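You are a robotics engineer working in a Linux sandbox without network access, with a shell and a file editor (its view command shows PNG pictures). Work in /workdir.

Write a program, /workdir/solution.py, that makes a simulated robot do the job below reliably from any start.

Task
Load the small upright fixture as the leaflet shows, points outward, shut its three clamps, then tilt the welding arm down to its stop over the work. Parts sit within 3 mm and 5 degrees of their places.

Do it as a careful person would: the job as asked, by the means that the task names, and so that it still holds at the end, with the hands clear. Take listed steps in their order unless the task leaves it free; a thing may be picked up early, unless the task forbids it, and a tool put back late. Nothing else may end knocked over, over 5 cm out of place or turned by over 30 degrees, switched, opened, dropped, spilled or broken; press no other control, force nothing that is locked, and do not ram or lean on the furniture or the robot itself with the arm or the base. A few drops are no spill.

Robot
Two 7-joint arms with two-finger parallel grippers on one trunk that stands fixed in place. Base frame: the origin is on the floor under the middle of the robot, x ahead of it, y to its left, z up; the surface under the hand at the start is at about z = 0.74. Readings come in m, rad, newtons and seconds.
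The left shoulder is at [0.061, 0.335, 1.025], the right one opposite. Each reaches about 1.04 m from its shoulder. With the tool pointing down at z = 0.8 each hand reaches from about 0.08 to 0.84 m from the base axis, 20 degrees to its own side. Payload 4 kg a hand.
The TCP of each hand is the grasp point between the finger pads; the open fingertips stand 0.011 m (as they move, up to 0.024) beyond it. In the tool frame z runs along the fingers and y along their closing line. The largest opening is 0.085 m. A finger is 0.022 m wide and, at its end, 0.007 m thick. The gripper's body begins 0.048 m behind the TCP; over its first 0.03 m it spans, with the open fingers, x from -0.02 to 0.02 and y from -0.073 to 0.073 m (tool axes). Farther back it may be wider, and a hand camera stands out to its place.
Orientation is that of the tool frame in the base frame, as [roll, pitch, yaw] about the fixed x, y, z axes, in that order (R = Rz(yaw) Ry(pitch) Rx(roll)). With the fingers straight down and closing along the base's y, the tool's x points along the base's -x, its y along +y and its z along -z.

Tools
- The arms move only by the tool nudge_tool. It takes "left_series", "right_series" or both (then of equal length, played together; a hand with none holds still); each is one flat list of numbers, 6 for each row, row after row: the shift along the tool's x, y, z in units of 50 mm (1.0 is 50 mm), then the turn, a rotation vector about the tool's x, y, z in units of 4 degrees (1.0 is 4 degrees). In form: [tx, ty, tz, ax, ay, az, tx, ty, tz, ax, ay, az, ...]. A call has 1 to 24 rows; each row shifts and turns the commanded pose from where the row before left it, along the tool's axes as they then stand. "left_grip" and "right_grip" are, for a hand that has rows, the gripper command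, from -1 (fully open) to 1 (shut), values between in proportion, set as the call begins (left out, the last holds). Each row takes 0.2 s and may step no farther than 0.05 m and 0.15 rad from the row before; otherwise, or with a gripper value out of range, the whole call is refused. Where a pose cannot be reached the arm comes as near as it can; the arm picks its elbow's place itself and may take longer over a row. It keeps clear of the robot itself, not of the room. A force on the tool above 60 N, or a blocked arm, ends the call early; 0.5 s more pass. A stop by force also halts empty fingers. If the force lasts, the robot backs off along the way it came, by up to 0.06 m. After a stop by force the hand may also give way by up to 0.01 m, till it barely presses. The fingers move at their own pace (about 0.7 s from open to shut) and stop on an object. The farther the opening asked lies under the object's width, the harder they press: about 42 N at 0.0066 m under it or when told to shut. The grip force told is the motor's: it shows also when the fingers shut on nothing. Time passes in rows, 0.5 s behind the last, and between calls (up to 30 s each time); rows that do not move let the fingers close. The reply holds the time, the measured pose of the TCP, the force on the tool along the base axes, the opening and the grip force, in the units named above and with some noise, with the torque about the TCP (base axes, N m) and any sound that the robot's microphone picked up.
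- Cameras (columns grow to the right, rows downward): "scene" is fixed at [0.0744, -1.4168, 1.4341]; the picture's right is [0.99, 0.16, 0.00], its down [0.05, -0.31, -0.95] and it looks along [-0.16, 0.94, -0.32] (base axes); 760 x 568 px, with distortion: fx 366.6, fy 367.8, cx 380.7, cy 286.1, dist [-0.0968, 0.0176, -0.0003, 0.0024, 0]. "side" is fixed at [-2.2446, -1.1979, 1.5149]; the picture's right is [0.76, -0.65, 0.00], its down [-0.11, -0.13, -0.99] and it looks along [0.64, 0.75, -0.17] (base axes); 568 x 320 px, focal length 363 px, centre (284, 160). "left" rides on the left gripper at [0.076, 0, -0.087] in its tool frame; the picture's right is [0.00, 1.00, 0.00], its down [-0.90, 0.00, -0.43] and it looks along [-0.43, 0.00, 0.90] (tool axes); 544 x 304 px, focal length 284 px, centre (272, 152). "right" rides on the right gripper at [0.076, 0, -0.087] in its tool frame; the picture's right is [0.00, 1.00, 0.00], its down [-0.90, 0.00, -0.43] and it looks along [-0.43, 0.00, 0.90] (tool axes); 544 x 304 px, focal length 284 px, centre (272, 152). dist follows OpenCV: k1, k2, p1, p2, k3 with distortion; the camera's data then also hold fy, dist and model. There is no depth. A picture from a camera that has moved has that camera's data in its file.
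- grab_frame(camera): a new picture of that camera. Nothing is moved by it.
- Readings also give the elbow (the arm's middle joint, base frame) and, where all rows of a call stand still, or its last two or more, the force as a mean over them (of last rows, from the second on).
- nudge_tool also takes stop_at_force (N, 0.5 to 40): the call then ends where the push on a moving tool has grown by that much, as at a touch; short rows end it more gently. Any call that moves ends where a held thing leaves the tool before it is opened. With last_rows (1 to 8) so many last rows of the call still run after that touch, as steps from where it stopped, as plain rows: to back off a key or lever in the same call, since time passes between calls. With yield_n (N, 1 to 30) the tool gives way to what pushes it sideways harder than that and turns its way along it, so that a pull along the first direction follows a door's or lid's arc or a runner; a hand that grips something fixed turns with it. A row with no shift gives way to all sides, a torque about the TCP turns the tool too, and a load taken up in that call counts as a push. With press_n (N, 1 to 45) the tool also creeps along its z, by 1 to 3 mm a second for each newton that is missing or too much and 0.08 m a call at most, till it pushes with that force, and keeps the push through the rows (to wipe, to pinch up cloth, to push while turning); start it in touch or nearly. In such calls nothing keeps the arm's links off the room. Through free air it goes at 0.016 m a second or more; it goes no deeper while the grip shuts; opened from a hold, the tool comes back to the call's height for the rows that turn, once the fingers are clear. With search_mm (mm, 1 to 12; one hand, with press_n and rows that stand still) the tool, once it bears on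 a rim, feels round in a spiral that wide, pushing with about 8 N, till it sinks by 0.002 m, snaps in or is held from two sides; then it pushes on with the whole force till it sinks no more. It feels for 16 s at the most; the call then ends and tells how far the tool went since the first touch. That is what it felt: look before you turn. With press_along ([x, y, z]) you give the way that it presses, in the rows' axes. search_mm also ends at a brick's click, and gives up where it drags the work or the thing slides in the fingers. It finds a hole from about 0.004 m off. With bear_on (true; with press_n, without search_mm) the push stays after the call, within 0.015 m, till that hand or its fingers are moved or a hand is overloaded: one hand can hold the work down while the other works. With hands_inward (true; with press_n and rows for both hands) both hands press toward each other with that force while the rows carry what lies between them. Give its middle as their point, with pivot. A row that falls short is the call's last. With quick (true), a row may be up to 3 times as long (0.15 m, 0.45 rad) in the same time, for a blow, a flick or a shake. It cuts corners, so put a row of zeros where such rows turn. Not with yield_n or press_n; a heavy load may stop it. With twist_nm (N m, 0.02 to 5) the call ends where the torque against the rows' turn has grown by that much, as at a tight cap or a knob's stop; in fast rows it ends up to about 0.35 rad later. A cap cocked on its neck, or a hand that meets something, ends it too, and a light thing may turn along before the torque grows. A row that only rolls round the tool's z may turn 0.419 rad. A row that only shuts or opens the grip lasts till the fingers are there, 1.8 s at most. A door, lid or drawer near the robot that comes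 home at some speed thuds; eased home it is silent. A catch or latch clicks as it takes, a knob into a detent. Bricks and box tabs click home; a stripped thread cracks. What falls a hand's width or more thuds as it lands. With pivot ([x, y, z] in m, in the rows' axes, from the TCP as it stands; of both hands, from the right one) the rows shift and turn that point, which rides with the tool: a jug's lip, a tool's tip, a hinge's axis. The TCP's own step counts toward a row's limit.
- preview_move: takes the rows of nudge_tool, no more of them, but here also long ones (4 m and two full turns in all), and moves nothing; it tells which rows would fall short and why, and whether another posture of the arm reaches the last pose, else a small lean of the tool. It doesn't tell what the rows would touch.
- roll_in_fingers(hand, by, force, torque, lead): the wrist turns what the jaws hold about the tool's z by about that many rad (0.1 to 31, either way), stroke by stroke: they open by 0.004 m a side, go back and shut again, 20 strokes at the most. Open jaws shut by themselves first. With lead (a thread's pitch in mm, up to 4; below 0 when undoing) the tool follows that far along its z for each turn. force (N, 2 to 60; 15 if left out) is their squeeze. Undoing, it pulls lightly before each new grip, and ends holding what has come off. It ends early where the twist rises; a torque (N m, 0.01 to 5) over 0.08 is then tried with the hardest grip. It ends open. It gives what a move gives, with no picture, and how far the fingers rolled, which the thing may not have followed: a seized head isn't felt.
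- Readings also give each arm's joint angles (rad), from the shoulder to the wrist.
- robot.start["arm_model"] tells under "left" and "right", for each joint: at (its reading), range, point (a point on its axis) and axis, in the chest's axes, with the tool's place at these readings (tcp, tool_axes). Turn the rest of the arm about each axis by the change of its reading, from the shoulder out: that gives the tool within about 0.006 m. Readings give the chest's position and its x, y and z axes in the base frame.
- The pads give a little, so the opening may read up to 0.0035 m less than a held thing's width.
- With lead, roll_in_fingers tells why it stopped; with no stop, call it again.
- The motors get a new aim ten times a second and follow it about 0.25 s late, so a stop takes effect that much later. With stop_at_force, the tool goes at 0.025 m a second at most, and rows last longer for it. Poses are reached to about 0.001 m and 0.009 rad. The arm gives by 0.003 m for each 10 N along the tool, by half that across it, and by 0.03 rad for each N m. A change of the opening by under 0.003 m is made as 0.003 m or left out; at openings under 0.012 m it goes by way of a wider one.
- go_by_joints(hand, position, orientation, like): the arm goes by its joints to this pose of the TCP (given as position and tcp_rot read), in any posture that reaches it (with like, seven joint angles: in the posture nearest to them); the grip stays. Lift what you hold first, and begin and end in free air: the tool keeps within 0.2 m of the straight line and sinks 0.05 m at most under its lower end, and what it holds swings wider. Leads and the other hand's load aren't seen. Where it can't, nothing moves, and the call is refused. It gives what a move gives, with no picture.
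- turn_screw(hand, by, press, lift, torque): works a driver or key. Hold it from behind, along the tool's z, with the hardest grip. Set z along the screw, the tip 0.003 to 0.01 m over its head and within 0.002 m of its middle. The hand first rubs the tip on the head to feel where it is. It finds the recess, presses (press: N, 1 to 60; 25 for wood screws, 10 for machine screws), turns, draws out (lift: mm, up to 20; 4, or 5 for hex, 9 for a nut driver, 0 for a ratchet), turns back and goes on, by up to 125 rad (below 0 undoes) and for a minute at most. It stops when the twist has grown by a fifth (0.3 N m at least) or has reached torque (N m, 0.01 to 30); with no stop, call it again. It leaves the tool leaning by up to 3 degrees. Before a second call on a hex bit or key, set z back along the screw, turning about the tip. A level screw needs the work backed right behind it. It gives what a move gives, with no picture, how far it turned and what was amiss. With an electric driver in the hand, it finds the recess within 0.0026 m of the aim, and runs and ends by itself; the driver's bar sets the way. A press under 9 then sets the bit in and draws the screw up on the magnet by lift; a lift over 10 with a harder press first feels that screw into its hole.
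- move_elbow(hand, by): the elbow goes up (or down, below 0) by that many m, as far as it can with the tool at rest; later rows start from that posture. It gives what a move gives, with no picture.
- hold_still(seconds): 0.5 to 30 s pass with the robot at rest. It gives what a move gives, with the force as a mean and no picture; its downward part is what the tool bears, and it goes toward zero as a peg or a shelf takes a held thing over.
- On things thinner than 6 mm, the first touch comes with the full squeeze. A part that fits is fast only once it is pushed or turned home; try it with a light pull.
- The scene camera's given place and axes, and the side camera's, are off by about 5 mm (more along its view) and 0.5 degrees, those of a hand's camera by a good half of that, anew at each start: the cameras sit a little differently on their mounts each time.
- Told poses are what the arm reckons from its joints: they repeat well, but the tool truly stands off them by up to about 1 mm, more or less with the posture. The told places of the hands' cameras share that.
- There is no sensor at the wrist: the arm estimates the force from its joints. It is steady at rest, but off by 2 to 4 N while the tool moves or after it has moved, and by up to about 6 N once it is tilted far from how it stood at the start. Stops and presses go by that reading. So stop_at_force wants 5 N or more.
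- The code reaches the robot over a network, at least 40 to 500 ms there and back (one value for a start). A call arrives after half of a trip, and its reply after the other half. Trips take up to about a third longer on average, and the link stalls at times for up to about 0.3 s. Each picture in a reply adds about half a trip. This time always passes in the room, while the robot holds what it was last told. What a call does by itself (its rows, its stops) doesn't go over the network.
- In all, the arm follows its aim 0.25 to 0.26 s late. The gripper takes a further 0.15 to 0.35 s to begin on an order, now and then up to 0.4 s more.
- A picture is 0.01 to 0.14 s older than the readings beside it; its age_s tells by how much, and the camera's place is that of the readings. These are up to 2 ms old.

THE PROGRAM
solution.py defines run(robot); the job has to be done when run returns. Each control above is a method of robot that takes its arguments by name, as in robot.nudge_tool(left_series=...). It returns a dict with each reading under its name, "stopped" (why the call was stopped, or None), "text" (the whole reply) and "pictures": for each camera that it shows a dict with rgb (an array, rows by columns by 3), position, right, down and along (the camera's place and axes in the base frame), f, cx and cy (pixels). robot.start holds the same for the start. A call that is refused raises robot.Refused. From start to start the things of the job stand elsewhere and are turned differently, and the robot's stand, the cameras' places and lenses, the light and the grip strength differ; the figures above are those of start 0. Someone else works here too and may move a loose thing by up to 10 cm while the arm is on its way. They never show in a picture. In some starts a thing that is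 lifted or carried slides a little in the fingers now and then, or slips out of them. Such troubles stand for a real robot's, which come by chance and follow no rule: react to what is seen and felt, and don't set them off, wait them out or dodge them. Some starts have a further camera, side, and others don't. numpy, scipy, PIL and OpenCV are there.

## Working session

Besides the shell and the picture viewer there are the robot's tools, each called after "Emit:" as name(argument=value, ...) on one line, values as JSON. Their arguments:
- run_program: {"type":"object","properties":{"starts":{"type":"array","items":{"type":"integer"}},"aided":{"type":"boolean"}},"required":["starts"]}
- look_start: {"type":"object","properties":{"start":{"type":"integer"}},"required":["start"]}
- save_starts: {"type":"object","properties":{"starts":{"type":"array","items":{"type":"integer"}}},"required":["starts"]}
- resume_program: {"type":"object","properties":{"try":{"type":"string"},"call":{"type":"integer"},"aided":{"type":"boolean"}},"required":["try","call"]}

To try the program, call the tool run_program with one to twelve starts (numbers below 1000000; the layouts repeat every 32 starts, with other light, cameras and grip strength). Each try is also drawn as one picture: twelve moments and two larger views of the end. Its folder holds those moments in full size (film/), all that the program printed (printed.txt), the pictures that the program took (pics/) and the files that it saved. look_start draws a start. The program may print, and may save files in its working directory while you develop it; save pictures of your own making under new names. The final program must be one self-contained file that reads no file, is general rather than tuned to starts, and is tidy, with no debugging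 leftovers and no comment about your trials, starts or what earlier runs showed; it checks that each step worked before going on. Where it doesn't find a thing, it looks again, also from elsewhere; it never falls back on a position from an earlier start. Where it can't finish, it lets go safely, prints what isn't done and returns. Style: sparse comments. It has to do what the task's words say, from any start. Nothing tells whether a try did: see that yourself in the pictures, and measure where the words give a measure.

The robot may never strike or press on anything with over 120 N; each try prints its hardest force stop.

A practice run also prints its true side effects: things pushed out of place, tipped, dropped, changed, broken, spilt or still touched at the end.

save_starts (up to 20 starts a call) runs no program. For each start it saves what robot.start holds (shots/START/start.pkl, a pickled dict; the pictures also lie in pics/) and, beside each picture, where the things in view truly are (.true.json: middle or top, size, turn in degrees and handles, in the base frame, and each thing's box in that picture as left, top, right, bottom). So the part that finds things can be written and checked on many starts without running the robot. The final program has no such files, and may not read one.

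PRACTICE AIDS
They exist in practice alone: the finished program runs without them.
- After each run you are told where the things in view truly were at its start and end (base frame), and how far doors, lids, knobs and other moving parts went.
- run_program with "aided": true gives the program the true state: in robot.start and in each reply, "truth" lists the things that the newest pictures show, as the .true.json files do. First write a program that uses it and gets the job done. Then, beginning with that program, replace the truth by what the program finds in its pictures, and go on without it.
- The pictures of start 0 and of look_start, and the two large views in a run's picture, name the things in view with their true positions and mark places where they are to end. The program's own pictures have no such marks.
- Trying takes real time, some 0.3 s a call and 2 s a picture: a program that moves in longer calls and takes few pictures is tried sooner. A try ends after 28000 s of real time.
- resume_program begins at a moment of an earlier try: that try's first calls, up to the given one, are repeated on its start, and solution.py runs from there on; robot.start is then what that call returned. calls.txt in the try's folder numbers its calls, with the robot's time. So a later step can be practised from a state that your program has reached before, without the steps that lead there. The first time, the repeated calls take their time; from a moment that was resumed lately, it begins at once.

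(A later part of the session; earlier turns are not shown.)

```bash
cd /workdir; export OMP_NUM_THREADS=1 OPENBLAS_NUM_THREADS=1; awk '/PICK right upright/{f=1} f' runs/023_start85/log.txt | grep -vE "^register|   trial|   route|searched" | sed -E 's/ +/ /g' | cut -c1-230 | head -48; awk '/PUT left foot/{f=1} f' runs/023_start99/log.txt | grep -vE "^register|   trial|   route|searched" | sed -E 's/ +/ /g' | cut -c1-200 | head -40
```

```text
PICK right upright left None 0 [ 2.9 221.6 28.2] [-0. 28. -0.5] [124. 244. 0.] [ -0. -0. -90.]
 #132 t=294 cpu=49 nudge {'left_series': 2} -> [-77.2 109. 81.9] [ -0.4 41.4 179.7] w=26.7 F=[-1.8 -0.9 0.3] 
 #133 t=297 cpu=49 go_by {'hand': 'left'} -> [-111.7 170. 98.6] [-16.9 32.3 149.8] w=26.7 F=[-0.7 -1.2 -2.2] 
 swung [ 1.02 0.51 -0.09 2.37 1.69 0.59 -2.26] 0.02
 #134 t=299 cpu=49 go_by {'hand': 'left'} -> [-158.9 120.5 97. ] [ 0.3 24.7 140.7] w=26.7 F=[-2.1 -0.9 -0.6] 
 swung [ 0.84 0.41 -0.11 2.38 2.05 0.15 -2.26] 0.05
 #135 t=301 cpu=49 go_by {'hand': 'left'} -> [-230.5 142.6 111.8] [ 10.5 15.7 126.9] w=26.7 F=[-1.8 1. 0.51] 
 swung [ 0.66 0.31 -0.12 2.38 2.4 -0.28 -2.26] 0.07
 #136 t=305 cpu=49 go_by {'hand': 'left'} -> [-158.4 54.4 311.2] [-35. 24.4 44.7] w=26.7 F=[-1.1 -1.7 -1. ] 
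 swung [ 1.06 0. 0.39 2.12 2.3 -0.57 -0.95] 0.12
 #137 t=310 cpu=49 go_by {'hand': 'left'} -> [-137. 76.4 557.7] [-67.3 -28.9 -4. ] w=26.7 F=[ 0.8 -2.1 -2.01] 
 swung [ 1.45 -0.31 0.9 1.86 2.19 -0.86 0.35] 0.08
 #138 t=313 cpu=49 go_by {'hand': 'left'} -> [ -8.9 245. 451. ] [-28.8 -4.3 -1.2] w=26.7 F=[-2. -0.4 -1.1] 
 swung [ 0.86 0.3 1.14 1.32 2.35 -1.72 0.2 ] 0.04
 #139 t=315 cpu=49 go_by {'hand': 'left'} -> [-22.4 213.3 164.6] [ -0. 13. -29.8] w=26.7 F=[-0.7 -0.2 -0.6] 
 swung [ 0.99 0.77 0.91 1.48 2.62 -1.4 0.5 ] 0.02
 #140 t=317 cpu=49 nudge {'left_series': 5, 'left_grip': -1.0} -> [-22.7 213.1 164.7] [ -0. 13. -29.8] w=84.8 F=[-0.7 -0.2 -0.6] 
 #141 t=318 cpu=49 hold_ {'seconds': 0.5} -> [-22.7 213.1 164.7] [ -0. 13. -29.8] w=84.8 F=[-0.6 -0.1 -0.6] 
 #142 grab left
 shot 20 inspect upright
locate upright [-0. -0.34 -0.44 0.02 -0. -0.15] 0.78 77 [22, 19, 22, 20, 22, 22, 15, 17, 22, 18, 19] 0.14 [-113.6 222.2 12.1] [-75. 89.8 -75.5] ERR [-1.7 0.4 0.2 -0.5 90. ]
 #143 t=321 cpu=49 nudge {'left_series': 5, 'left_grip': 0.08235294117647063} -> [-22.6 212.3 164.6] [ -0.1 12.9 -29.9] w=38.7 F=[-0.6 0. -0.5] 
 #144 t=325 cpu=50 nudge {'left_series': 12} -> [ 80.9 230.1 106.7] [ -2.1 19.7 -15.8] w=38.7 F=[-0.09 2.9 0.3 ] 
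 #145 t=329 cpu=50 nudge {'left_series': 10, 'stop_at_force': 16} -> [ 12.7 221.2 48. ] [-0.1 27.8 -0.6] w=38.7 F=[ 0.1 0.4 -2.1] 
 #146 t=330 cpu=50 hold_ {'seconds': 0.5} -> [ 12.6 221. 47.9] [-0.1 27.8 -0.6] w=38.7 F=[ 0.2 0.3 -2.3] 
 #147 grab left
 shot 21 confirm upright
locate upright [-0. -1.18 0.02 0.44 0.01 -0.01] 0.83 25 [6, 5, 4, 6, 6, 8, 8, 5, 6, 8, 6] 0 [-113.6 221. 12.1] [-77.9 89.8 -78.8] ERR [-1.7 -1.5 0.2 -0.9 90. ]
 #148 t=332 cpu=51 nudge {'left_series': 3, 'stop_at_force': 10} -> [ 7.6 219. 39.2] [-0.3 27.8 -1. ] w=38.7 F=[ 0.6 0.3 -1.4] 
 #149 t=333 cpu=51 nudge {'left_series': 3, 'stop_at_force': 8} -> [ 4.3 219.1 31.4] [-0.2 28.3 -0.9] w=38.7 F=[-1.3 1.4 -1.5] 
 #150 t=334 cpu=51 nudge {'left_series': 2, 'stop_at_force': 8} -> [ 2.9 219.1 28.5] [-0.3 27.7 -1. ] w=38.7 F=[-1.7 1.2 -0.4] 
 #151 t=336 cpu=51 nudge {'left_series': 5, 'left_grip': 1.0} -> [ 2.9 219.1 28.5] [-0.2 27.8 -0.9] w=24.8 F=[-1.3 0.7 1.3] 
 #152 t=338 cpu=51 nudge {'left_series': 4, 'stop_at_force': 20} -> [ 2.6 218.5 44. ] [-0.2 27.9 -0.9] w=24.8 F=[-0. 0.39 -3.6 ] LOAD [-2. -1.2 -0.3 0.2 90. ] 
 #153 t=338 cpu=51 hold_ {'seconds': 0.5} -> [ 2.7 218.4 43.9] [-0.2 27.9 -0.9] w=24.8 F=[ 0.1 0.39 -3.5 ] LOAD [-1.9 -1.3 -0.4 0.2 90. ] 
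 #154 grab left
 shot 22 hold upright
 fits [(3, 0.6), (2, 0.8), (2, 0.8), (-1, 0.5), (2, 0.8), (-1, 0.6), (-1, 0.8), (1, 0.8), (1, 0.8), (-1, 0.6), (-2, 0.6)]
hold [-0.23 0.08 0.42] [-0.01 -0.29 -0.02] ERR [-1.3 0.8 1.3 0.1 90. ]
PUT right upright left None 0 [ 2.9 221.6 28.2] [-0. 28. -0.5] [124. 244. 0.] [ -0. -0. -90.]
 #155 t=345 cpu=51 nudge {'left_series': 13, 'stop_at_force': 16} -> [-60.3 243.6 104.9] [ 0.3 28. -0.3] w=24.8 F=[-0.39 1.09 -5.3 ] LOAD [-1. 0.9 1.1 -0.4 90. ] 
 #156 t=349 cpu=51 nudge {'left_series': 17} -> [ 49.3 244.4 137.3] [-29.9 -14.1 -55.4] w=24.8 F=[-0.6 -0.21 -4.7 ] LOAD [ 0. -0.5 0.6 24.9 53. ] 
 #157 t=352 cpu=51 nudge {'left_series': 12, 'stop_at_force': 16} -> [ 99.3 254.1 151.3] [-18.7 -47. -73.2] w=24.8 F=[-0.7 -1.2 -3.8] LOAD [ 0.8 -0.8 4.1 -3.1 18. ] 
 #158 t=353 cpu=51 nudge {'left_series': 5} -> [123. 260.3 155.9] [ -0.8 -61.8 -89.2] w=24.8 F=[-3.41 -2.79 -0.9 ] LOAD [ 0.9 -17.4 38.2 -1. 0. ] 
 #159 t=354 cpu=51 hold_ {'seconds': 0.5} -> [123.1 260.4 155.9] [ -0.8 -61.8 -89.1] w=24.8 F=[-3.41 -2.89 -1.1 ] LOAD [ 1.1 -17.3 38.2 -0.8 0. ] 
 #160 grab left
 shot 23 hold upright
 fits [(-1, 0.5), (-3, 0.8), (-15, 0.9), (-13, 0.9), (-7, 0.8), (-11, 0.9), (-12, 0.9), (-10, 0.9), (-8, 0.8), (-2, 0.8), (-5, 0.8)]
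hold [ 1.03 0.12 -2.27] [ 0.12 2.39 -0.01] ERR [ 1.7 -14.5 35.4 -0.8 0. ]
PUT left foot right left foot 0 [ 135.4 -178.6 31.5] [ 0. 45. -135.1] [ 0. 75.2 29.8] [-0. -0. 0.]
 #95 t=249 cpu=35 nudge {'right_series': 3, 'stop_at_force': 16} -> [ 135. -178.5 67.2] [ 0.2 45.5 -134.9] w=18.5 F=[-0.8 -0.2 -3.4] LOAD [-0. -0.6 2. -0.1 0. ] 
 #96 t=253 cpu=35 nudge {'right_series': 15} -> [ 141.6 -247.8 237.2] [ 0.2 45.5 -134.9] w=18.5 F=[-0. -2.1 -2.8] LOAD [-0.5 0.1 2.1 -0.1 0. ] 
 #97 t=263 cpu=35 nudge {'right_series': 24, 'stop_at_force': 16} -> [ -4.9 -62.5 237.1] [ 0.2 45.6 -135. ] w=18.5 F=[ 0.8 -3.2 -1.1] LOAD [ 0.1 -0.6 8. -0.1 3. ] 
 #98 t=270 cpu=35 nudge {'right_series': 18, 'stop_at_force': 16} -> [-97.2 54.3 237.9] [ 0. 45.7 -135. ] w=0.0 F=[ 2.4 -3.1 -1.4] stopped in row 16 (right hand): the held thing left the tool; the com
SETBACK the foot slipped out
 #99 t=272 cpu=35 nudge {'right_series': 5, 'right_grip': 0.23764705882352943} -> [-97.2 54.2 237.9] [ 0. 45.6 -135. ] w=32.8 F=[ 2. -2.8 -1.9] 
 #100 t=274 cpu=35 nudge {'right_series': 6, 'stop_at_force': 10} -> [-108.7 43.5 253.9] [ 0.2 45.7 -135. ] w=32.8 F=[ 0.5 -0.4 -1.8] 
 #101 t=280 cpu=38 go_by {'hand': 'right'} -> [-145.5 145.7 282. ] [ 9. 43.4 -93.1] w=32.8 F=[-0.7 -0.8 -1.1] 
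 swung [ 0.51 0.11 -0.45 2.15 -0.93 0.24 1.36] 0.02
 #102 t=282 cpu=38 go_by {'hand': 'right'} -> [-168.6 173.2 291.6] [ 17.7 33.9 -53.6] w=32.8 F=[-0.9 -1.6 -0.3] 
 swung [ 0.61 0.22 -0.3 1.9 -0.68 0.66 1.69] 0.02
 #103 t=286 cpu=38 go_by {'hand': 'right'} -> [-122.1 68.5 288.7] [ 0.3 13.1 0. ] w=32.8 F=[-1.3 0.8 -0.9] 
 swung [ 0.83 0.43 0. 1.39 -0.17 1.48 2.34] 0.0
 #104 t=288 cpu=38 nudge {'right_series': 5, 'right_grip': -1.0} -> [-121.9 68.2 289. ] [ 0.3 13.1 -0. ] w=84.8 F=[-0.5 0.3 -0.6] 
 #105 t=290 cpu=38 hold_ {'seconds': 0.5} -> [-121.9 68.2 289. ] [ 0.3 13.1 -0. ] w=84.8 F=[-0.5 0.2 -0.9] 
 #106 grab right
 shot 14 survey
 cand foot [-80.6 172.3 0. ] [ 0. -0. 39.7] [(0.74, 0.71)] 28
 #107 t=294 cpu=38 nudge {'right_series': 13} -> [-128.5 170.8 267.1] [ -0. -4.1 -70.2] w=84.8 F=[ 1.2 -0.4 0.4] 
 #108 t=296 cpu=38 hold_ {'seconds': 0.5} -> [-128.4 170.6 267.3] [ -0. -4. -70.1] w=84.8 F=[ 1. -0.2 0.5] 
 #109 grab right
 shot 15 survey
 cand foot [-81. 171.7 0. ] [-0. 0. 39.4] [(0.64, 0.4)] 57
 cand foot [-79.9 167.1 0. ] [-0. -0. 45.4] [(0.68, 0.51)] 30
 astray [('[-38.9 -67.8 5. ] [-0. -0.2 0.2]', 0.55)] [1, 0, 0, -1, -4, -5, -22, -23, -26]
 #110 t=304 cpu=41 nudge {'right_series': 19} -> [-163.8 19. 193.4] [-0.1 -7.2 30.1] w=84.8 F=[ 0.3 0.7 -0.7] 
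 #111 t=305 cpu=41 hold_ {'seconds': 0.5} -> [-163.8 18.9 193.3] [-0.1 -7.2 30. ] w=84.8 F=[ 0.6 0.9 -0.7] 
 #112 grab right
 shot 16 survey
 cand foot [-81.2 172. 0. ] [ 0. 0. 39.8] [(0.62, 0.43)] 90
 cand foot [-76.4 176.6 0. ] [ 0. -0. 39.1] [(0.73, 0.43)] 30
 #113 t=311 cpu=42 nudge {'right_series': 16} -> [-132.1 136.6 193.4] [ -0.1 -7.2 -59.8] w=84.8 F=[ 1.4 0.9 -0.2] 
 #114 t=313 cpu=42 hold_ {'seconds': 0.5} -> [-132.1 136.5 193.7] [ 0.1 -7.2 -59.7] w=84.8 F=[ 1.3 0.7 -0.2] 
 #115 grab right
 shot 17 survey
 cand foot [-80.1 168.7 0. ] [ 0. 0. 44.2] [(0.62, 0.31)] 142
 cand foot [-78.6 166.9 -0. ] [ 0. -0. 43.3] [(0.65, 0.45)] 49
 cand foot [ 30.6 299.7 0. ] [-0. -0. 80.] [(0.58, 0.0)] 0
 astray [('[ 1.4 72.2 29.9] [ 0.3 -0.1 4.4]', 0.34)] [-2, -3, -3, -4, -4, -7, -9, -10, -11]
```

```bash
cd /workdir; export OMP_NUM_THREADS=1 OPENBLAS_NUM_THREADS=1; timeout 200 python dev/show.py runs/023_start99 2 1.3 14p 15p 16p 17p; cp /tmp/a.png /tmp/a99.png; python - <<'EOF'
import pickle
s,shots=pickle.load(open('/workdir/runs/023_start99/shots.pkl','rb'))
for t in shots[16]['truth']:
    if t['name'] in('spigot foot','pointed upright'): print(t)
EOF
timeout 200 python dev/show.py runs/023_start85 2 1.3 22 23 26 40; cp /tmp/a.png /tmp/a85.png
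```

```text
{'name': 'spigot foot', 'centre': [0.435, -0.12, 0.781], 'size': [0.05, 0.05, 0.022], 'yaw': 90.0, 'tilt': 0, 'foot_top_z': [0.77, 0.792]}
{'name': 'pointed upright', 'centre': [0.398, 0.163, 0.752], 'size': [0.025, 0.025, 0.185], 'yaw': -87.0, 'tilt': 90, 'foot_top_z': [0.74, 0.765]}
{'name': 'spigot foot', 'centre': [0.353, 0.121, 0.765], 'size': [0.05, 0.05, 0.022], 'yaw': -141.0, 'tilt': 24, 'foot_top_z': [0.74, 0.789]}
{'name': 'pointed upright', 'centre': [0.444, 0.241, 0.752], 'size': [0.025, 0.025, 0.185], 'yaw': -98.0, 'tilt': 90, 'foot_top_z': [0.74, 0.765]}
```

View /tmp/a99.png

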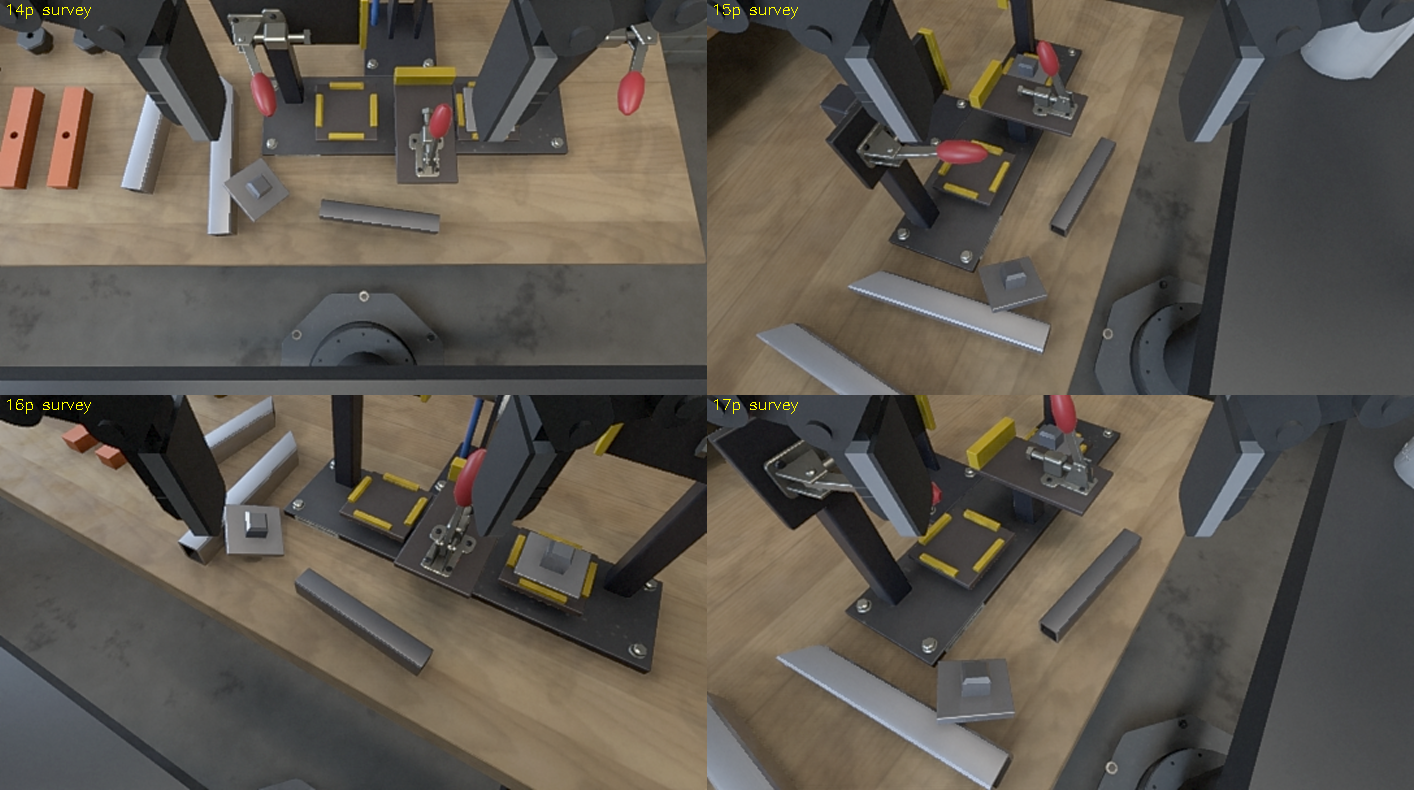

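View /tmp/a85.png

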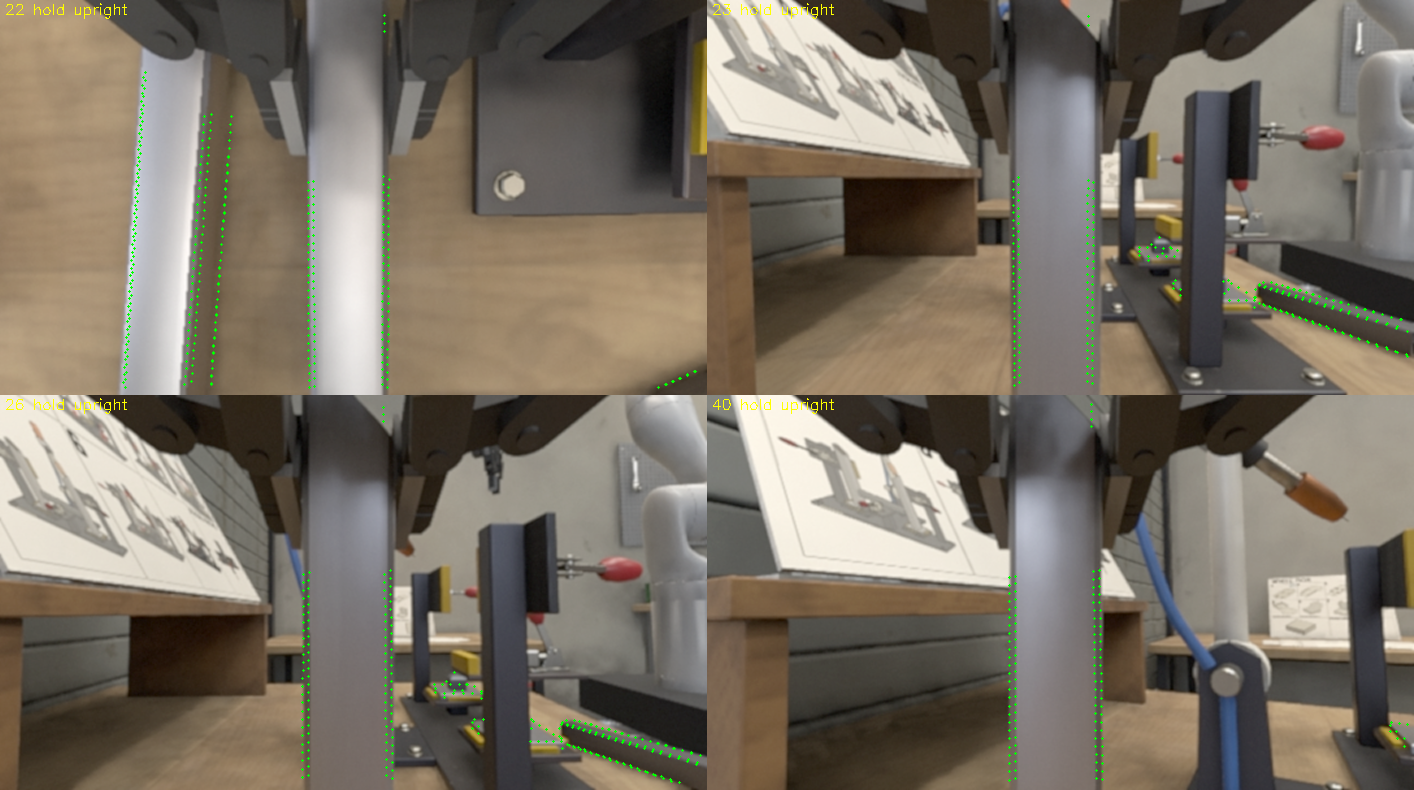

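```bash
cd /workdir; export OMP_NUM_THREADS=1 OPENBLAS_NUM_THREADS=1; cat dev/slips.py; timeout 300 python dev/slips.py runs/01[6-9]_* runs/023_* 2>&1 | cut -c1-170 | tail -50; cat dev/src/40_see.py | sed -n 1,175p
```

```text
import sys,re
for d in sys.argv[1:]:
    L=[re.sub(r' +',' ',l).replace('[ ','[').replace(' ]',']') for l in open(d+'/log.txt')]
    for i,l in enumerate(L):
        if l.startswith('SETBACK') and 'slipped' in l:
            j=max(k for k in range(i) if "_grip': 1.0" in L[k])
            print('==',d[-11:],l.strip()[8:], [x for x in L[:i] if x.startswith('PICK')][-1].split(' 0 ')[0])
            for x in L[j:i]:
                m=re.match(r" #(\d+) t=(\d+) cpu=\d+ nudge \{'\w+': (\d+)(.*?)\} -> (\[.*?\]) (\[.*?\]) w=(\S+) F=\[.*?\] (stopped in row \d+)?.*?(LOAD \[.*?\])?( \[|$)",x)
                if m: print('   ',m[1],'t',m[2],'rows',m[3],m[5],m[6],'w',m[7],m[8] or '','thud' if 'thud' in x else '')
                if x.startswith('hold'): print('    ',x.strip()[:90])
            for x in L[i:i+400]:
                if x.startswith('part '): print('   ->',x.strip()[:100]); break
    193 t 416 rows 3 [-14.5 -239.9 109.6] [0. 24.8 180.] w 18.5  
    194 t 421 rows 20 [-78.2 -160.3 109.3] [0. 24.9 180.] w 0.0 stopped in row 11 
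   -> part foot [-71.4 -167.6 0.] [-0. 0. -0.] ERR [0.6 0.4 0. -0. 0.]
== 23_start100 the upright slipped out PICK left upright left left upright
    319 t 701 rows 5 [-18.7 284.8 162.] [-0.2 0.1 -90.7] w 24.7  
    320 t 703 rows 4 [-19.1 284.3 177.] [-0.1 0.1 -90.7] w 24.7  
     hold [0.27 -0.04 -0.07] [-0.1 0.66 -0.01] ERR [0.5 -1.6 -1.3 0.3 0.]
    323 t 706 rows 5 [-20.7 282.6 197.] [-0. -0.4 -90.3] w 24.7  
    324 t 711 rows 24 [-66.7 230.4 197.2] [0.3 -0.7 -38.4] w 0.0 stopped in row 24 
   -> part upright [90.8 182.8 14.9] [89.2 4.5 -102.7] ERR [-4.9 5.9 0.3 179.4 90.]
== 23_start100 the upright slipped out PICK left upright left None
    362 t 822 rows 5 [71.6 183.9 32.6] [0.8 28.1 -10.5] w 25.2  
    363 t 823 rows 4 [71.1 184.7 47.3] [0.8 27.7 -10.6] w 25.2  
     hold [-0.07 0.07 0.11] [-0.02 -0. -0.02] ERR [2.1 1.2 4. 5.1 90.]
    366 t 828 rows 7 [53. 225.4 68.2] [1.5 28. -11.6] w 25.2  
    367 t 830 rows 5 [48. 216.9 87.8] [-13.2 21.2 -30.9] w 25.2  
    368 t 832 rows 6 [40.7 212.6 112.6] [-22.2 8.3 -45.8] w 24.7  
    369 t 835 rows 20 [4.1 238.4 182.] [-18. -43.6 -73.5] w 0.0 stopped in row 12 
   -> part upright [-70.2 310.3 12.5] [-27.6 -90. 173.5] ERR [-1.2 0.7 0.5 -12.1 90.]
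== 023_start80 the upright slipped out PICK right upright left None
    162 t 418 rows 5 [102.5 195.2 27.8] [-0. 14.9 -10.3] w 25.1  
    163 t 420 rows 4 [102.5 195.8 43.7] [-0. 14.8 -10.5] w 25.1  
     hold [-0.15 0.14 0.51] [0.04 -0.26 -0.03] ERR [-0.3 0.4 -0.9 -0.5 90.]
    166 t 425 rows 7 [102.8 195.6 71.5] [-0. 14.8 -10.5] w 0.0 stopped in row 4 
   -> part upright [-7.3 216.8 12.5] [69.7 90. 59.2] ERR [-0.9 1.1 0.5 -0.4 90.]
== 023_start80 the upright slipped out PICK right upright left right upright
    242 t 609 rows 5 [138.7 196.2 162.4] [-0.1 0.1 89.2] w 24.7  
    243 t 611 rows 4 [138. 195.5 177.6] [-0.1 0.1 89.2] w 24.7  
     hold [0.07 0.01 0.91] [-0.05 -0.26 -0.05] ERR [0.7 0.1 -1.9 0.1 0.]
    246 t 615 rows 5 [138.1 195.2 200.] [0.2 -0.4 90.2] w 24.7  
    247 t 619 rows 24 [86. 209.2 200.5] [-0.2 -0.1 60.9] w 6.8 stopped in row 14 
   -> part upright [97.1 202.9 1.5] [-0. 0. -119.4] ERR [0.1 0.9 1.4 -0.4 0.]
== 023_start82 the foot slipped out PICK left foot right None
    72 t 154 rows 5 [109.4 -204.3 33.8] [0.2 21.9 -105.4] w 18.4  
    73 t 155 rows 4 [109.7 -204.7 50.1] [0.1 22. -105.5] w 7.6  
   -> part foot [125. -202.5 0.] [-0. -0. 73.4] ERR [0. 0.5 0. -0.6 0.]
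== 023_start98 the foot slipped out PICK left foot right None
    135 t 282 rows 5 [156. -123.6 31.9] [0.7 0.4 -30.] w 18.4  
    136 t 284 rows 4 [155.7 -122.4 46.6] [0.7 0.4 -30.] w 18.4  
     hold [-0.31 -0.03 1.22] [-0.05 -0.4 0.1] ERR [0.3 0.4 -0.1 0.4 0.]
    139 t 289 rows 10 [150.5 -240.2 69.8] [0.7 1. -29.7] w 0.0 stopped in row 10 
   -> part foot [152.1 -216. -0.] [0. -0. 60.] ERR [0.6 -1. -0. 1. 0.]
== 023_start99 the foot slipped out PICK left foot right left foot
    91 t 243 rows 5 [135.6 -179.1 30.6] [-0.4 45.2 -134.9] w 18.5  
    92 t 244 rows 3 [135.1 -179.5 45.7] [-0.4 45.3 -134.9] w 18.5  
     hold [-1.19 0. 0.6] [0.01 0.43 -0.02] ERR [-0.3 -0.5 -1.9 0.4 0.]
    95 t 249 rows 3 [135. -178.5 67.2] [0.2 45.5 -134.9] w 18.5  
    96 t 253 rows 15 [141.6 -247.8 237.2] [0.2 45.5 -134.9] w 18.5  
    97 t 263 rows 24 [-4.9 -62.5 237.1] [0.2 45.6 -135.] w 18.5  
    98 t 270 rows 18 [-97.2 54.3 237.9] [0. 45.7 -135.] w 0.0 stopped in row 16 thud
# ---------------------------------------------------------------- pictures

class View:
    """A hand camera's picture. 'nudge' corrects its place for the arm's error in this very posture."""

    def __init__(self, arm, picture):
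        self.arm, self.told, self.nudge = arm, camera_pose(picture), np.zeros(6)
        self.focal, self.centre = picture['f'], np.array([picture['cx'], picture['cy']]) - 0.5
        rgb = picture['rgb'].astype(np.float32)
        self.size = rgb.shape[1::-1]
        self.usable = ~hand_mask(round(arm.width), self.size, self.focal, tuple(arm.mount.round(2).ravel()))
        r, g, b = np.moveaxis(np.log(cv2.GaussianBlur(rgb, (0, 0), 0.8) + 6), 2, 0)
        self.warm, self.pink = r - b, r - 2 * g + b
        r, g, b = np.moveaxis(np.sqrt(rgb + 4), 2, 0) * 18
        self.channels = np.dstack([(r + g + b) / 3, r - b, g - (r + b) / 2])

    @property
    def pose(self):
        return self.arm.mean_base @ self.told @ twist(self.nudge) @ self.arm.lens

    def project(self, points):
        """Pixels of points given in the camera's frame."""
        return points[..., :2] / np.maximum(points[..., 2:], 1) * self.focal + self.centre

    def within(self, pixels):
        """The same view with other pixels to go by."""
        view = copy(self)
        view.usable = pixels
        return view

    def cover(self, solids, grow=0):
        """The pixels that convex solids, given by their corners in the world, cover."""
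        mask = np.zeros(self.size[::-1], np.uint8)
        to_camera = inv(self.pose)
        for corners in solids:
            points = carry(to_camera, corners)
            if points[:, 2].min() > 15:
                cv2.fillConvexPoly(mask, cv2.convexHull((self.project(points) * 16).astype(np.int32)), 1, shift=4)
        return cv2.dilate(mask, np.ones((2 * grow + 1, 2 * grow + 1))) > 0

    def ground(self):
        """Where each pixel's ray meets the plane of the bench."""
        pixels = np.dstack(np.meshgrid(*map(np.arange, self.size)))
        rays = np.dstack([(pixels - self.centre) / self.focal, np.ones(self.size[::-1])]) @ self.pose[:3, :3].T
        return self.pose[:3, 3] + rays * self.pose[2, 3] / np.maximum(-rays[..., 2:], 1e-6)

    def flatten(self, image, grid, z):
        """An image laid onto the level plane at height z; zero where the picture doesn't reach."""
        points = carry(inv(self.pose), grid.level(z))
        pixels = self.project(points).clip(-9, 9999).astype(np.float32)
        return cv2.remap(image.astype(np.float32), pixels, None, cv2.INTER_LINEAR)

    def colour(self, name):
        yellow = np.minimum((-self.pink - 0.25) / 0.25, (self.warm - 0.75) / 0.3)
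        red = np.minimum((self.pink - 0.4) / 0.3, (self.warm - 0.55) / 0.3)
        orange = np.minimum((self.warm - 1.1) / 0.3, (0.75 - np.abs(self.pink)) / 0.2)
        return dict(yellow=yellow, red=red, orange=orange)[name].clip(0, 1) * self.usable

    def edge_samples(self, edges, to_camera, blockers):
        """Points on a body's visible edges, the edges' directions and slack; all, and the blockers, in its frame."""
        eye = inv(to_camera)[:3, 3]
        ends = carry(to_camera, edges[:, :2])
        counts = (norm(np.diff(self.project(ends), axis=1)[:, 0], axis=1) / 6).clip(0, 90).astype(int)
        counts *= showing(edges, eye) & (ends[..., 2].min(1) > 15)
        k, points = spread_over(edges, counts)
        pixels = self.project(carry(to_camera, points)).round().astype(int)
        keep = ((pixels > 4) & (pixels < np.array(self.size) - 5)).all(1)
        keep[keep] = self.usable[pixels[keep, 1], pixels[keep, 0]]
        if len(blockers):
            keep[keep] = ~hidden(points[keep], eye, blockers)
        return points[keep], unit(edges[k, 1] - edges[k, 0])[keep], edges[k, 4, 2][keep]

    def edge_pixels(self, points, ways, scale, reach, shade):
        """The picture's edges next to points in the camera's frame: their pixels, normals and weights."""
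        pixels = self.project(points)
        tangents = unit(self.project(points + 0.1 * ways) - pixels)
        normals = tangents[:, ::-1] * (1, -1) * scale[:, None]
        across, along = np.arange(-reach - 1, reach + 1.01, 0.25), np.linspace(-2.4, 2.4, 5)
        at = (pixels[:, None, None] + across[:, None, None] * normals[:, None, None]
              + along[:, None] * tangents[:, None, None])
        strip = cv2.remap(self.channels, at.reshape(len(at), -1, 2).astype(np.float32), None, cv2.INTER_CUBIC,
                          borderMode=cv2.BORDER_REPLICATE).reshape(*at.shape[:3], 3).mean(2)
        slope, across = norm((strip[:, 4:] - strip[:, :-4]) * (shade, 1, 1), axis=2), across[2:-2]
        inner = slope[:, 1:-1]
        peaks = inner * ((inner >= slope[:, :-2]) & (inner > slope[:, 2:])) * np.exp(-1.2 * (across[1:-1] / reach) ** 2)
        best, rows = peaks.argmax(1) + 1, np.arange(len(at))
        a, b, c = (slope[rows, best + k] for k in (-1, 0, 1))
        offset = across[best] + (0.125 * (a - c) / np.minimum(a - 2 * b + c, -1e-6)).clip(-0.25, 0.25)
        weights = ((b - 2.5) / 9).clip(0, 1) * (peaks.max(1) > 0)
        return pixels + offset[:, None] * normals, normals / scale[:, None] ** 2, weights

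    @cached_property
    def edge_maps(self):
        """For eight directions, how near each pixel is to a clear edge across that direction."""
        smooth = cv2.GaussianBlur(self.channels, (0, 0), 0.7) * np.float32((0.7, 1, 1))
        du, dv = (cv2.Sobel(smooth, -1, *order, scale=1 / 8) for order in ((1, 0), (0, 1)))
        ways = [(np.cos(a), np.sin(a)) for a in np.arange(8) * np.pi / 8]
        slopes, maps = [norm(du * c + dv * s, axis=2).astype(np.float32) for c, s in ways], []
        for slope, (c, s) in zip(slopes, ways):
            beside = [cv2.warpAffine(slope, np.array([[1, 0, k * c], [0, 1, k * s]]), self.size) for k in (-1, 1)]
            crest = (slope >= np.maximum(*beside)) & (slope > 0.9 * np.max(slopes, 0))
            ridge = ((slope - 1.8) / 3.5).clip(0, 1) * crest
            maps.append(np.max([cv2.dilate(ridge, cv2.getStructuringElement(cv2.MORPH_ELLIPSE, (n, n))) * weight
                                for n, weight in ((3, 1), (5, 0.8), (7, 0.5), (9, 0.25))], 0))
        return np.array(maps)

    def scan(self, edges, poses):
        """For many poses of a body in the camera's frame: the weight of the edges that are borne out, and of all."""
        counts = np.clip(norm(edges[:, 0] - edges[:, 1], axis=1) // 7, 0, 8).astype(int)
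        k, points = spread_over(edges, counts)
        ahead, weights = points + unit(edges[k, 1] - edges[k, 0]), 1 / (1 + 2 * edges[k, 4, 2] ** 2)
        sums = []
        for batch in np.array_split(poses, 1 + len(poses) // 2000):
            eyes = -np.einsum('nji,nj->ni', batch[:, :3, :3], batch[:, :3, 3])
            n, p = np.nonzero(showing(edges, eyes[:, None])[:, k])
            pixels, next_to = (self.project((q @ batch[:, :3, :3].transpose(0, 2, 1))[n, p] + batch[n, :3, 3])
                               for q in (points, ahead))
            u, v = pixels.round().clip(0, np.array(self.size) - 1).astype(int).T
            weight = weights[p] * self.usable[v, u] * (np.abs(pixels - self.centre) < self.centre - 3).all(1)
            way = (np.arctan2(*(next_to - pixels).T[::-1]) * 8 / np.pi + 4).round().astype(int) % 8
            sums.append([np.bincount(n, w, len(batch)) for w in (weight * self.edge_maps[way, v, u], weight)])
        return np.concatenate(sums, 1)


def showing(edges, eye):
    facing = (edges[:, 2:4] * (eye - edges[:, 0])[..., None, :]).sum(-1) > 0
    return np.where(facing.all(-1), edges[:, 4, 1], facing.any(-1) * edges[:, 4, 0]) > 0


def spread_over(edges, counts):
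    """So many points along each edge, and the edge of each."""
    k = np.repeat(np.arange(len(edges)), counts)
    along = (np.arange(len(k)) - np.repeat(np.cumsum(counts) - counts, counts) + 0.5) / counts[k]
    return k, edges[k, 0] + along[:, None] * (edges[k, 1] - edges[k, 0])


def leaders(poses, scores, points, count, distance=4.):
    """The best scored poses that differ in where they put some points."""
    order, best = np.argsort(-scores)[:4000], []
    places = points @ poses[order, :3, :3].transpose(0, 2, 1) + poses[order, None, :3, 3]
    while len(order) and len(best) < count:
        best.append(poses[order[0]])
        far = norm(places - places[0], axis=2).max(1) > distance
        order, places = order[far], places[far]
    return best


@lru_cache(None)
def hand_mask(width, size, focal, mount):
    mount = np.reshape(mount, (4, 4))
    u, v = np.meshgrid(*[(np.arange(0, n, 4) + 2 - n / 2) / focal for n in size])
    rays = carry(mount, 300 * np.stack([u.ravel(), v.ravel(), np.ones(u.size)], 1))
    mask = hidden(rays, mount[:3, 3], hand_boxes(width)[:12], -2.5).reshape(u.shape).astype(np.uint8)
    return cv2.dilate(cv2.resize(mask, size, interpolation=cv2.INTER_NEAREST), np.ones((7, 7))) > 0


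class Grid:
    def __init__(self, x0, x1, y0, y1, cell):
        self.origin, self.cell = np.array([x0, y0], float), cell
        self.points = np.moveaxis(np.mgrid[x0:x1:cell, y0:y1:cell], 0, 2).astype(float)
        self.shape = self.points.shape[:2]

    def level(self, z):
        return np.dstack([self.points, np.full(self.shape, z)])

    def index(self, points):
        cells = ((np.asarray(points)[..., :2] - self.origin) / self.cell).round().astype(int)
        return tuple(np.moveaxis(cells.clip(0, np.array(self.shape) - 1), -1, 0))


class Sighting:
    """A body in a view. place(x) gives its pose in the camera's frame for the unknowns x."""

    def __init__(self, view, edges, place, blockers=(), shade=1.):
        self.view, self.edges, self.place = view, edges, place
```

```bash
cd /workdir; sed -n 175,250p dev/src/40_see.py; cat dev/src/20_model.py | sed -n 1,75p; grep -n "^def \|^[A-Z_]* = " dev/src/10_geom.py | cut -c1-130
```

```text
        self.view, self.edges, self.place = view, edges, place
        self.blockers, self.shade = blockers, shade
        self.count = self.weight = self.support = 0

    def measure(self, x, reach):
        pose = self.place(x)
        self.points, ways, slack = self.view.edge_samples(self.edges, pose, self.blockers)
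        self.count, seen = len(self.points), carry(pose, self.points)
        self.scale = np.hypot(1, slack * self.view.focal / seen[:, 2])
        self.weight = np.sum(self.scale ** -2)
        if self.count:
            self.found = self.view.edge_pixels(seen, ways @ pose[:3, :3].T, self.scale, reach, self.shade)

    def misses(self, x):
        return ((self.view.project(carry(self.place(x), self.points)) - self.found[0]) * self.found[1]).sum(1)


def align(sightings, spread, reaches, x=None):
    """Fits the unknowns, which are expected within spread of zero, to the pictures' edges."""
    spread = np.array(spread, float)
    x = np.zeros(len(spread)) if x is None else np.array(x, float)
    for reach in reaches:
        for sighting in sightings:
            sighting.measure(x, reach)
        seen = [s for s in sightings if s.count]
        if not seen:
            break
        weights = np.concatenate([s.found[2] for s in seen])
        miss = np.concatenate([s.misses(x) for s in seen])
        slopes = np.stack([np.concatenate([s.misses(x + 0.01 * e) for s in seen]) - miss
                           for e in np.eye(len(x))], 1) / 0.01
        step = np.zeros(len(x))
        for softness in (0.5, 0.35, 0.25, 0.25):
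            weighted = slopes.T * weights / (1 + ((miss + slopes @ step) / (softness * reach)) ** 2)
            step = -np.linalg.solve(weighted @ slopes + np.diag(spread ** -2), weighted @ miss + x / spread ** 2)
        x += step
        for s in seen:
            s.support = np.average(np.minimum(2 * s.found[2], 1) * (np.abs(s.misses(x)) < 0.9), weights=s.scale ** -2)
    return x


def support(sightings):
    return sum(s.support * s.weight for s in sightings) / max(1, sum(s.weight for s in sightings))


class Match:
    """A fitted pose. support is the share of its edges that are borne out; evidence also grows with their length."""

    def __init__(self, pose, sightings):
        self.pose, self.support, self.weight = pose, support(sightings), sum(s.weight for s in sightings)
        self.evidence = self.weight * (self.support - 0.5)


def spot_fixture(views, levers):
    """The fixture's likeliest pose in the world as it is assumed so far, and its score from 0 to 1."""
    grid, pad = Grid(-480, 560, -800, 800, 4), 45
    marks = [('yellow', carry(bar, (0, k, 0))[:2], 33, 1) for bar in BARS for k in (-0.6, 0, 0.6)]
    marks += [('yellow', (13, y), 84, 1) for y in (-20, 0, 20)]
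    marks += [('yellow', (0, y), 33, -3) for y in (-NEST_Y, NEST_Y)]
    marks += [('yellow', (13, y), z, 1.5) for y in (-60, 60) for z in (140, 170)]
    marks += [('red', lever.grip(0)[:2], round(lever.grip(0)[2]), 4) for lever in levers]
    marks += [('orange', (125, 8), 293, 3)]
    layers = {}
    for colour, z in {(m[0], m[2]) for m in marks}:
        layer = np.max([view.flatten(view.colour(colour), grid, z) for view in views], 0)
        layers[colour, z] = cv2.GaussianBlur(cv2.dilate(layer, np.ones((3, 3))), (0, 0), 0.8)
    best = (-1, None)
    for yaw in range(-90, 91, 3):
        score = 0
        for colour, point, z, weight in marks:
            i, j = pad + (turn(z=yaw)[:2, :2] @ point / grid.cell).round().astype(int)
            score = score + weight * layers[colour, z][i:i - 2 * pad, j:j - 2 * pad]
        i, j = np.unravel_index(score.argmax(), score.shape)
        if score[i, j] > best[0]:
            best = (score[i, j], shift(*grid.points[i + pad, j + pad]) @ turn(z=yaw))
    return best[1], best[0] / sum(m[3] for m in marks if m[3] > 0)
# ---------------------------------------------------------------- the hand

DOWN = turn(y=180)
OPEN, CLEAR = 85., 22.
PADS = np.array([0., 0, 13])


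def backed(tool, distance):
    return tool @ shift(z=-distance)


def tip(width):
    """How far the fingertips stand beyond the TCP at an opening."""
    return 23.9 - 0.93 * (56.94 - np.sqrt(57.15 ** 2 - (width / 2 - 4.9) ** 2))


@lru_cache(None)
def hand_boxes(width):
    t, h, k = tip(width), width / 2, width / OPEN
    finger = [box(-11, 11, h, h + 7.5, t - 38, t), box(-11, 11, h, h + 14, t - 38, t - 6),
              box(-14, 14, h, h + 22, t - 55, t - 38), rod((0, h + 8, t - 45), (0, 13, -80), 20, 6),
              rod((0, h + 17 + 6 * k, t - 48), (0, 55 + 11 * k, -66 - 20 * k), 14, 8)]
    body = [box(-20, 20, -44, 44, -100, -48), box(-52, -30, -19, 19, -117, -80),
            box(35, 66, -6, 6, -122, -98), rod((73.1, 0, -86), (84.8, 0, -106.8), 13.5, 15),
            box(35, 73, -46, 46, -160, -134), box(-25, 25, -55, 55, -195, -155)]
    wrist = [turn(z=a) @ box(-41, 41, -17, 17, -300, -92) for a in (0, 45, 90, 135)]
    return np.array(finger + [turn(z=180) @ b for b in finger] + body + wrist)


PAD_OUTLINES = ([(11, 44.25, -25.9), (11, 49.5, -25.9), (11, 49.5, 8.3), (11, 44.25, 8.3), (11, 44.25, -25.9)],
                [(9.3, 42.5, 10.8), (-10.5, 42.5, 10.8), (-10.5, 42.5, -20)])
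PAD_EDGES = np.concatenate([line_edges(np.multiply(corners, (1, side, 1)), (1, 0, -1))
                            for side in (1, -1) for corners in PAD_OUTLINES])


# ---------------------------------------------------------------- the fixture

MIRROR = np.diag([1., -1, 1, 1])
NEST_Y, NEST_Z = 75.2, 29.8


def both(boxes):
    return list(boxes) + [MIRROR @ b for b in boxes]


BARS = both([shift(y=NEST_Y) @ turn(z=a) @ box(26.2, 32.2, -18, 18, NEST_Z, 33.2) for a in (0, 90, 180, 270)])
STOPS = both([box(9, 18.9, 57.3, 62.35, 124.5, 178.8)]) + [box(8.4, 18.3, -27.9, 27.9, 69, 84.5)]
PLATES = both([box(-32, 32, NEST_Y - 32, NEST_Y + 32, 25, NEST_Z), box(13.6, 19, 57.4, 167.7, 124.5, 178.4),
               box(19.9, 40.7, 125.2, 145.05, 6.7, 178.3)]) + [
    box(-39.7, 54.9, -169.9, 169.9, 0, 6.7), box(-89.6, 19, -27.5, 27.5, 64, 69),
    box(56, 155.3, -30.1, 54.8, 0, 5.9)]
FITTINGS = both([box(-8, 14, 114, 158, 143, 161), box(10, 14, 114, 130, 136, 168), box(-4, 6, 99, 114, 147, 157),
                 box(-12, 12, NEST_Y - 12, NEST_Y + 12, 6.7, 25)]) + [
    box(-84, -41, -9, 9, 69, 92), box(-56, -41, -16, 16, 69, 73), box(-41, -23.5, -5, 5, 77, 87),
    box(-46, -20, -12, 12, 6.7, 64), box(105, 145, -14, 44, 5.9, 102)]
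FIXTURE = np.array(BARS + STOPS + PLATES + FITTINGS)
FIXTURE_EDGES = box_edges(BARS + STOPS + PLATES)
BENCH = box(-900, 900, -1200, 1200, -100, 0)
BENCH_TOP = (-159, 420, -303, 470)
BEYOND = box(-200, 250, 480, 900, 0, 100)
LEAFLETS = np.array([box(253, 600, -232, 232, 118, 136), rod((280, 0, 130), (466, 0, 409), 16, 224),
                     box(270, 900, 250, 1200, 0, 330), *both([box(253, 600, 208, 227, 0, 120)])])


def on_bench(points):
    return ((points[..., :2] > BENCH_TOP[::2]) & (points[..., :2] < BENCH_TOP[1::2])).all(-1)


def brink(points):
    """How far points lie from the bench's open edges."""
    return (points[..., :2] - BENCH_TOP[::2]).min(-1)


class Lever:
    """A handle that swings about the z axis of its hinge; its x axis points to the grip when it is open."""
42:SETBACKS = (Setback, ValueError, IndexError)  # the latter two come of a fit or a search with nothing to work on
47:CORNERS = np.array(list(itertools.product((-1., 1.), repeat=3)))
50:def unit(v):
54:def frame(axes, origin=(0, 0, 0)):
60:def shift(x=0., y=0., z=0.):
64:def twist(v):
68:def turn(x=0., y=0., z=0.):
72:def about(point, rotation):
76:def change(a, b):
82:def roll_pitch_yaw(pose):
88:def apart(a, b):
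93:def carry(pose, points):
97:def dense(path, step, angle):
107:def straightened(path):
113:def box(x0, x1, y0, y1, z0, z1):
119:def rod(a, b, wide, thick=None):
129:def gaps(boxes, others, reach):
146:def lowest(boxes):
151:def hidden(points, eye, boxes, skin=0.8):
161:def edges_of(vertices):
172:def line_edges(corners, normal, slack=0.):
177:def box_edges(boxes):
```

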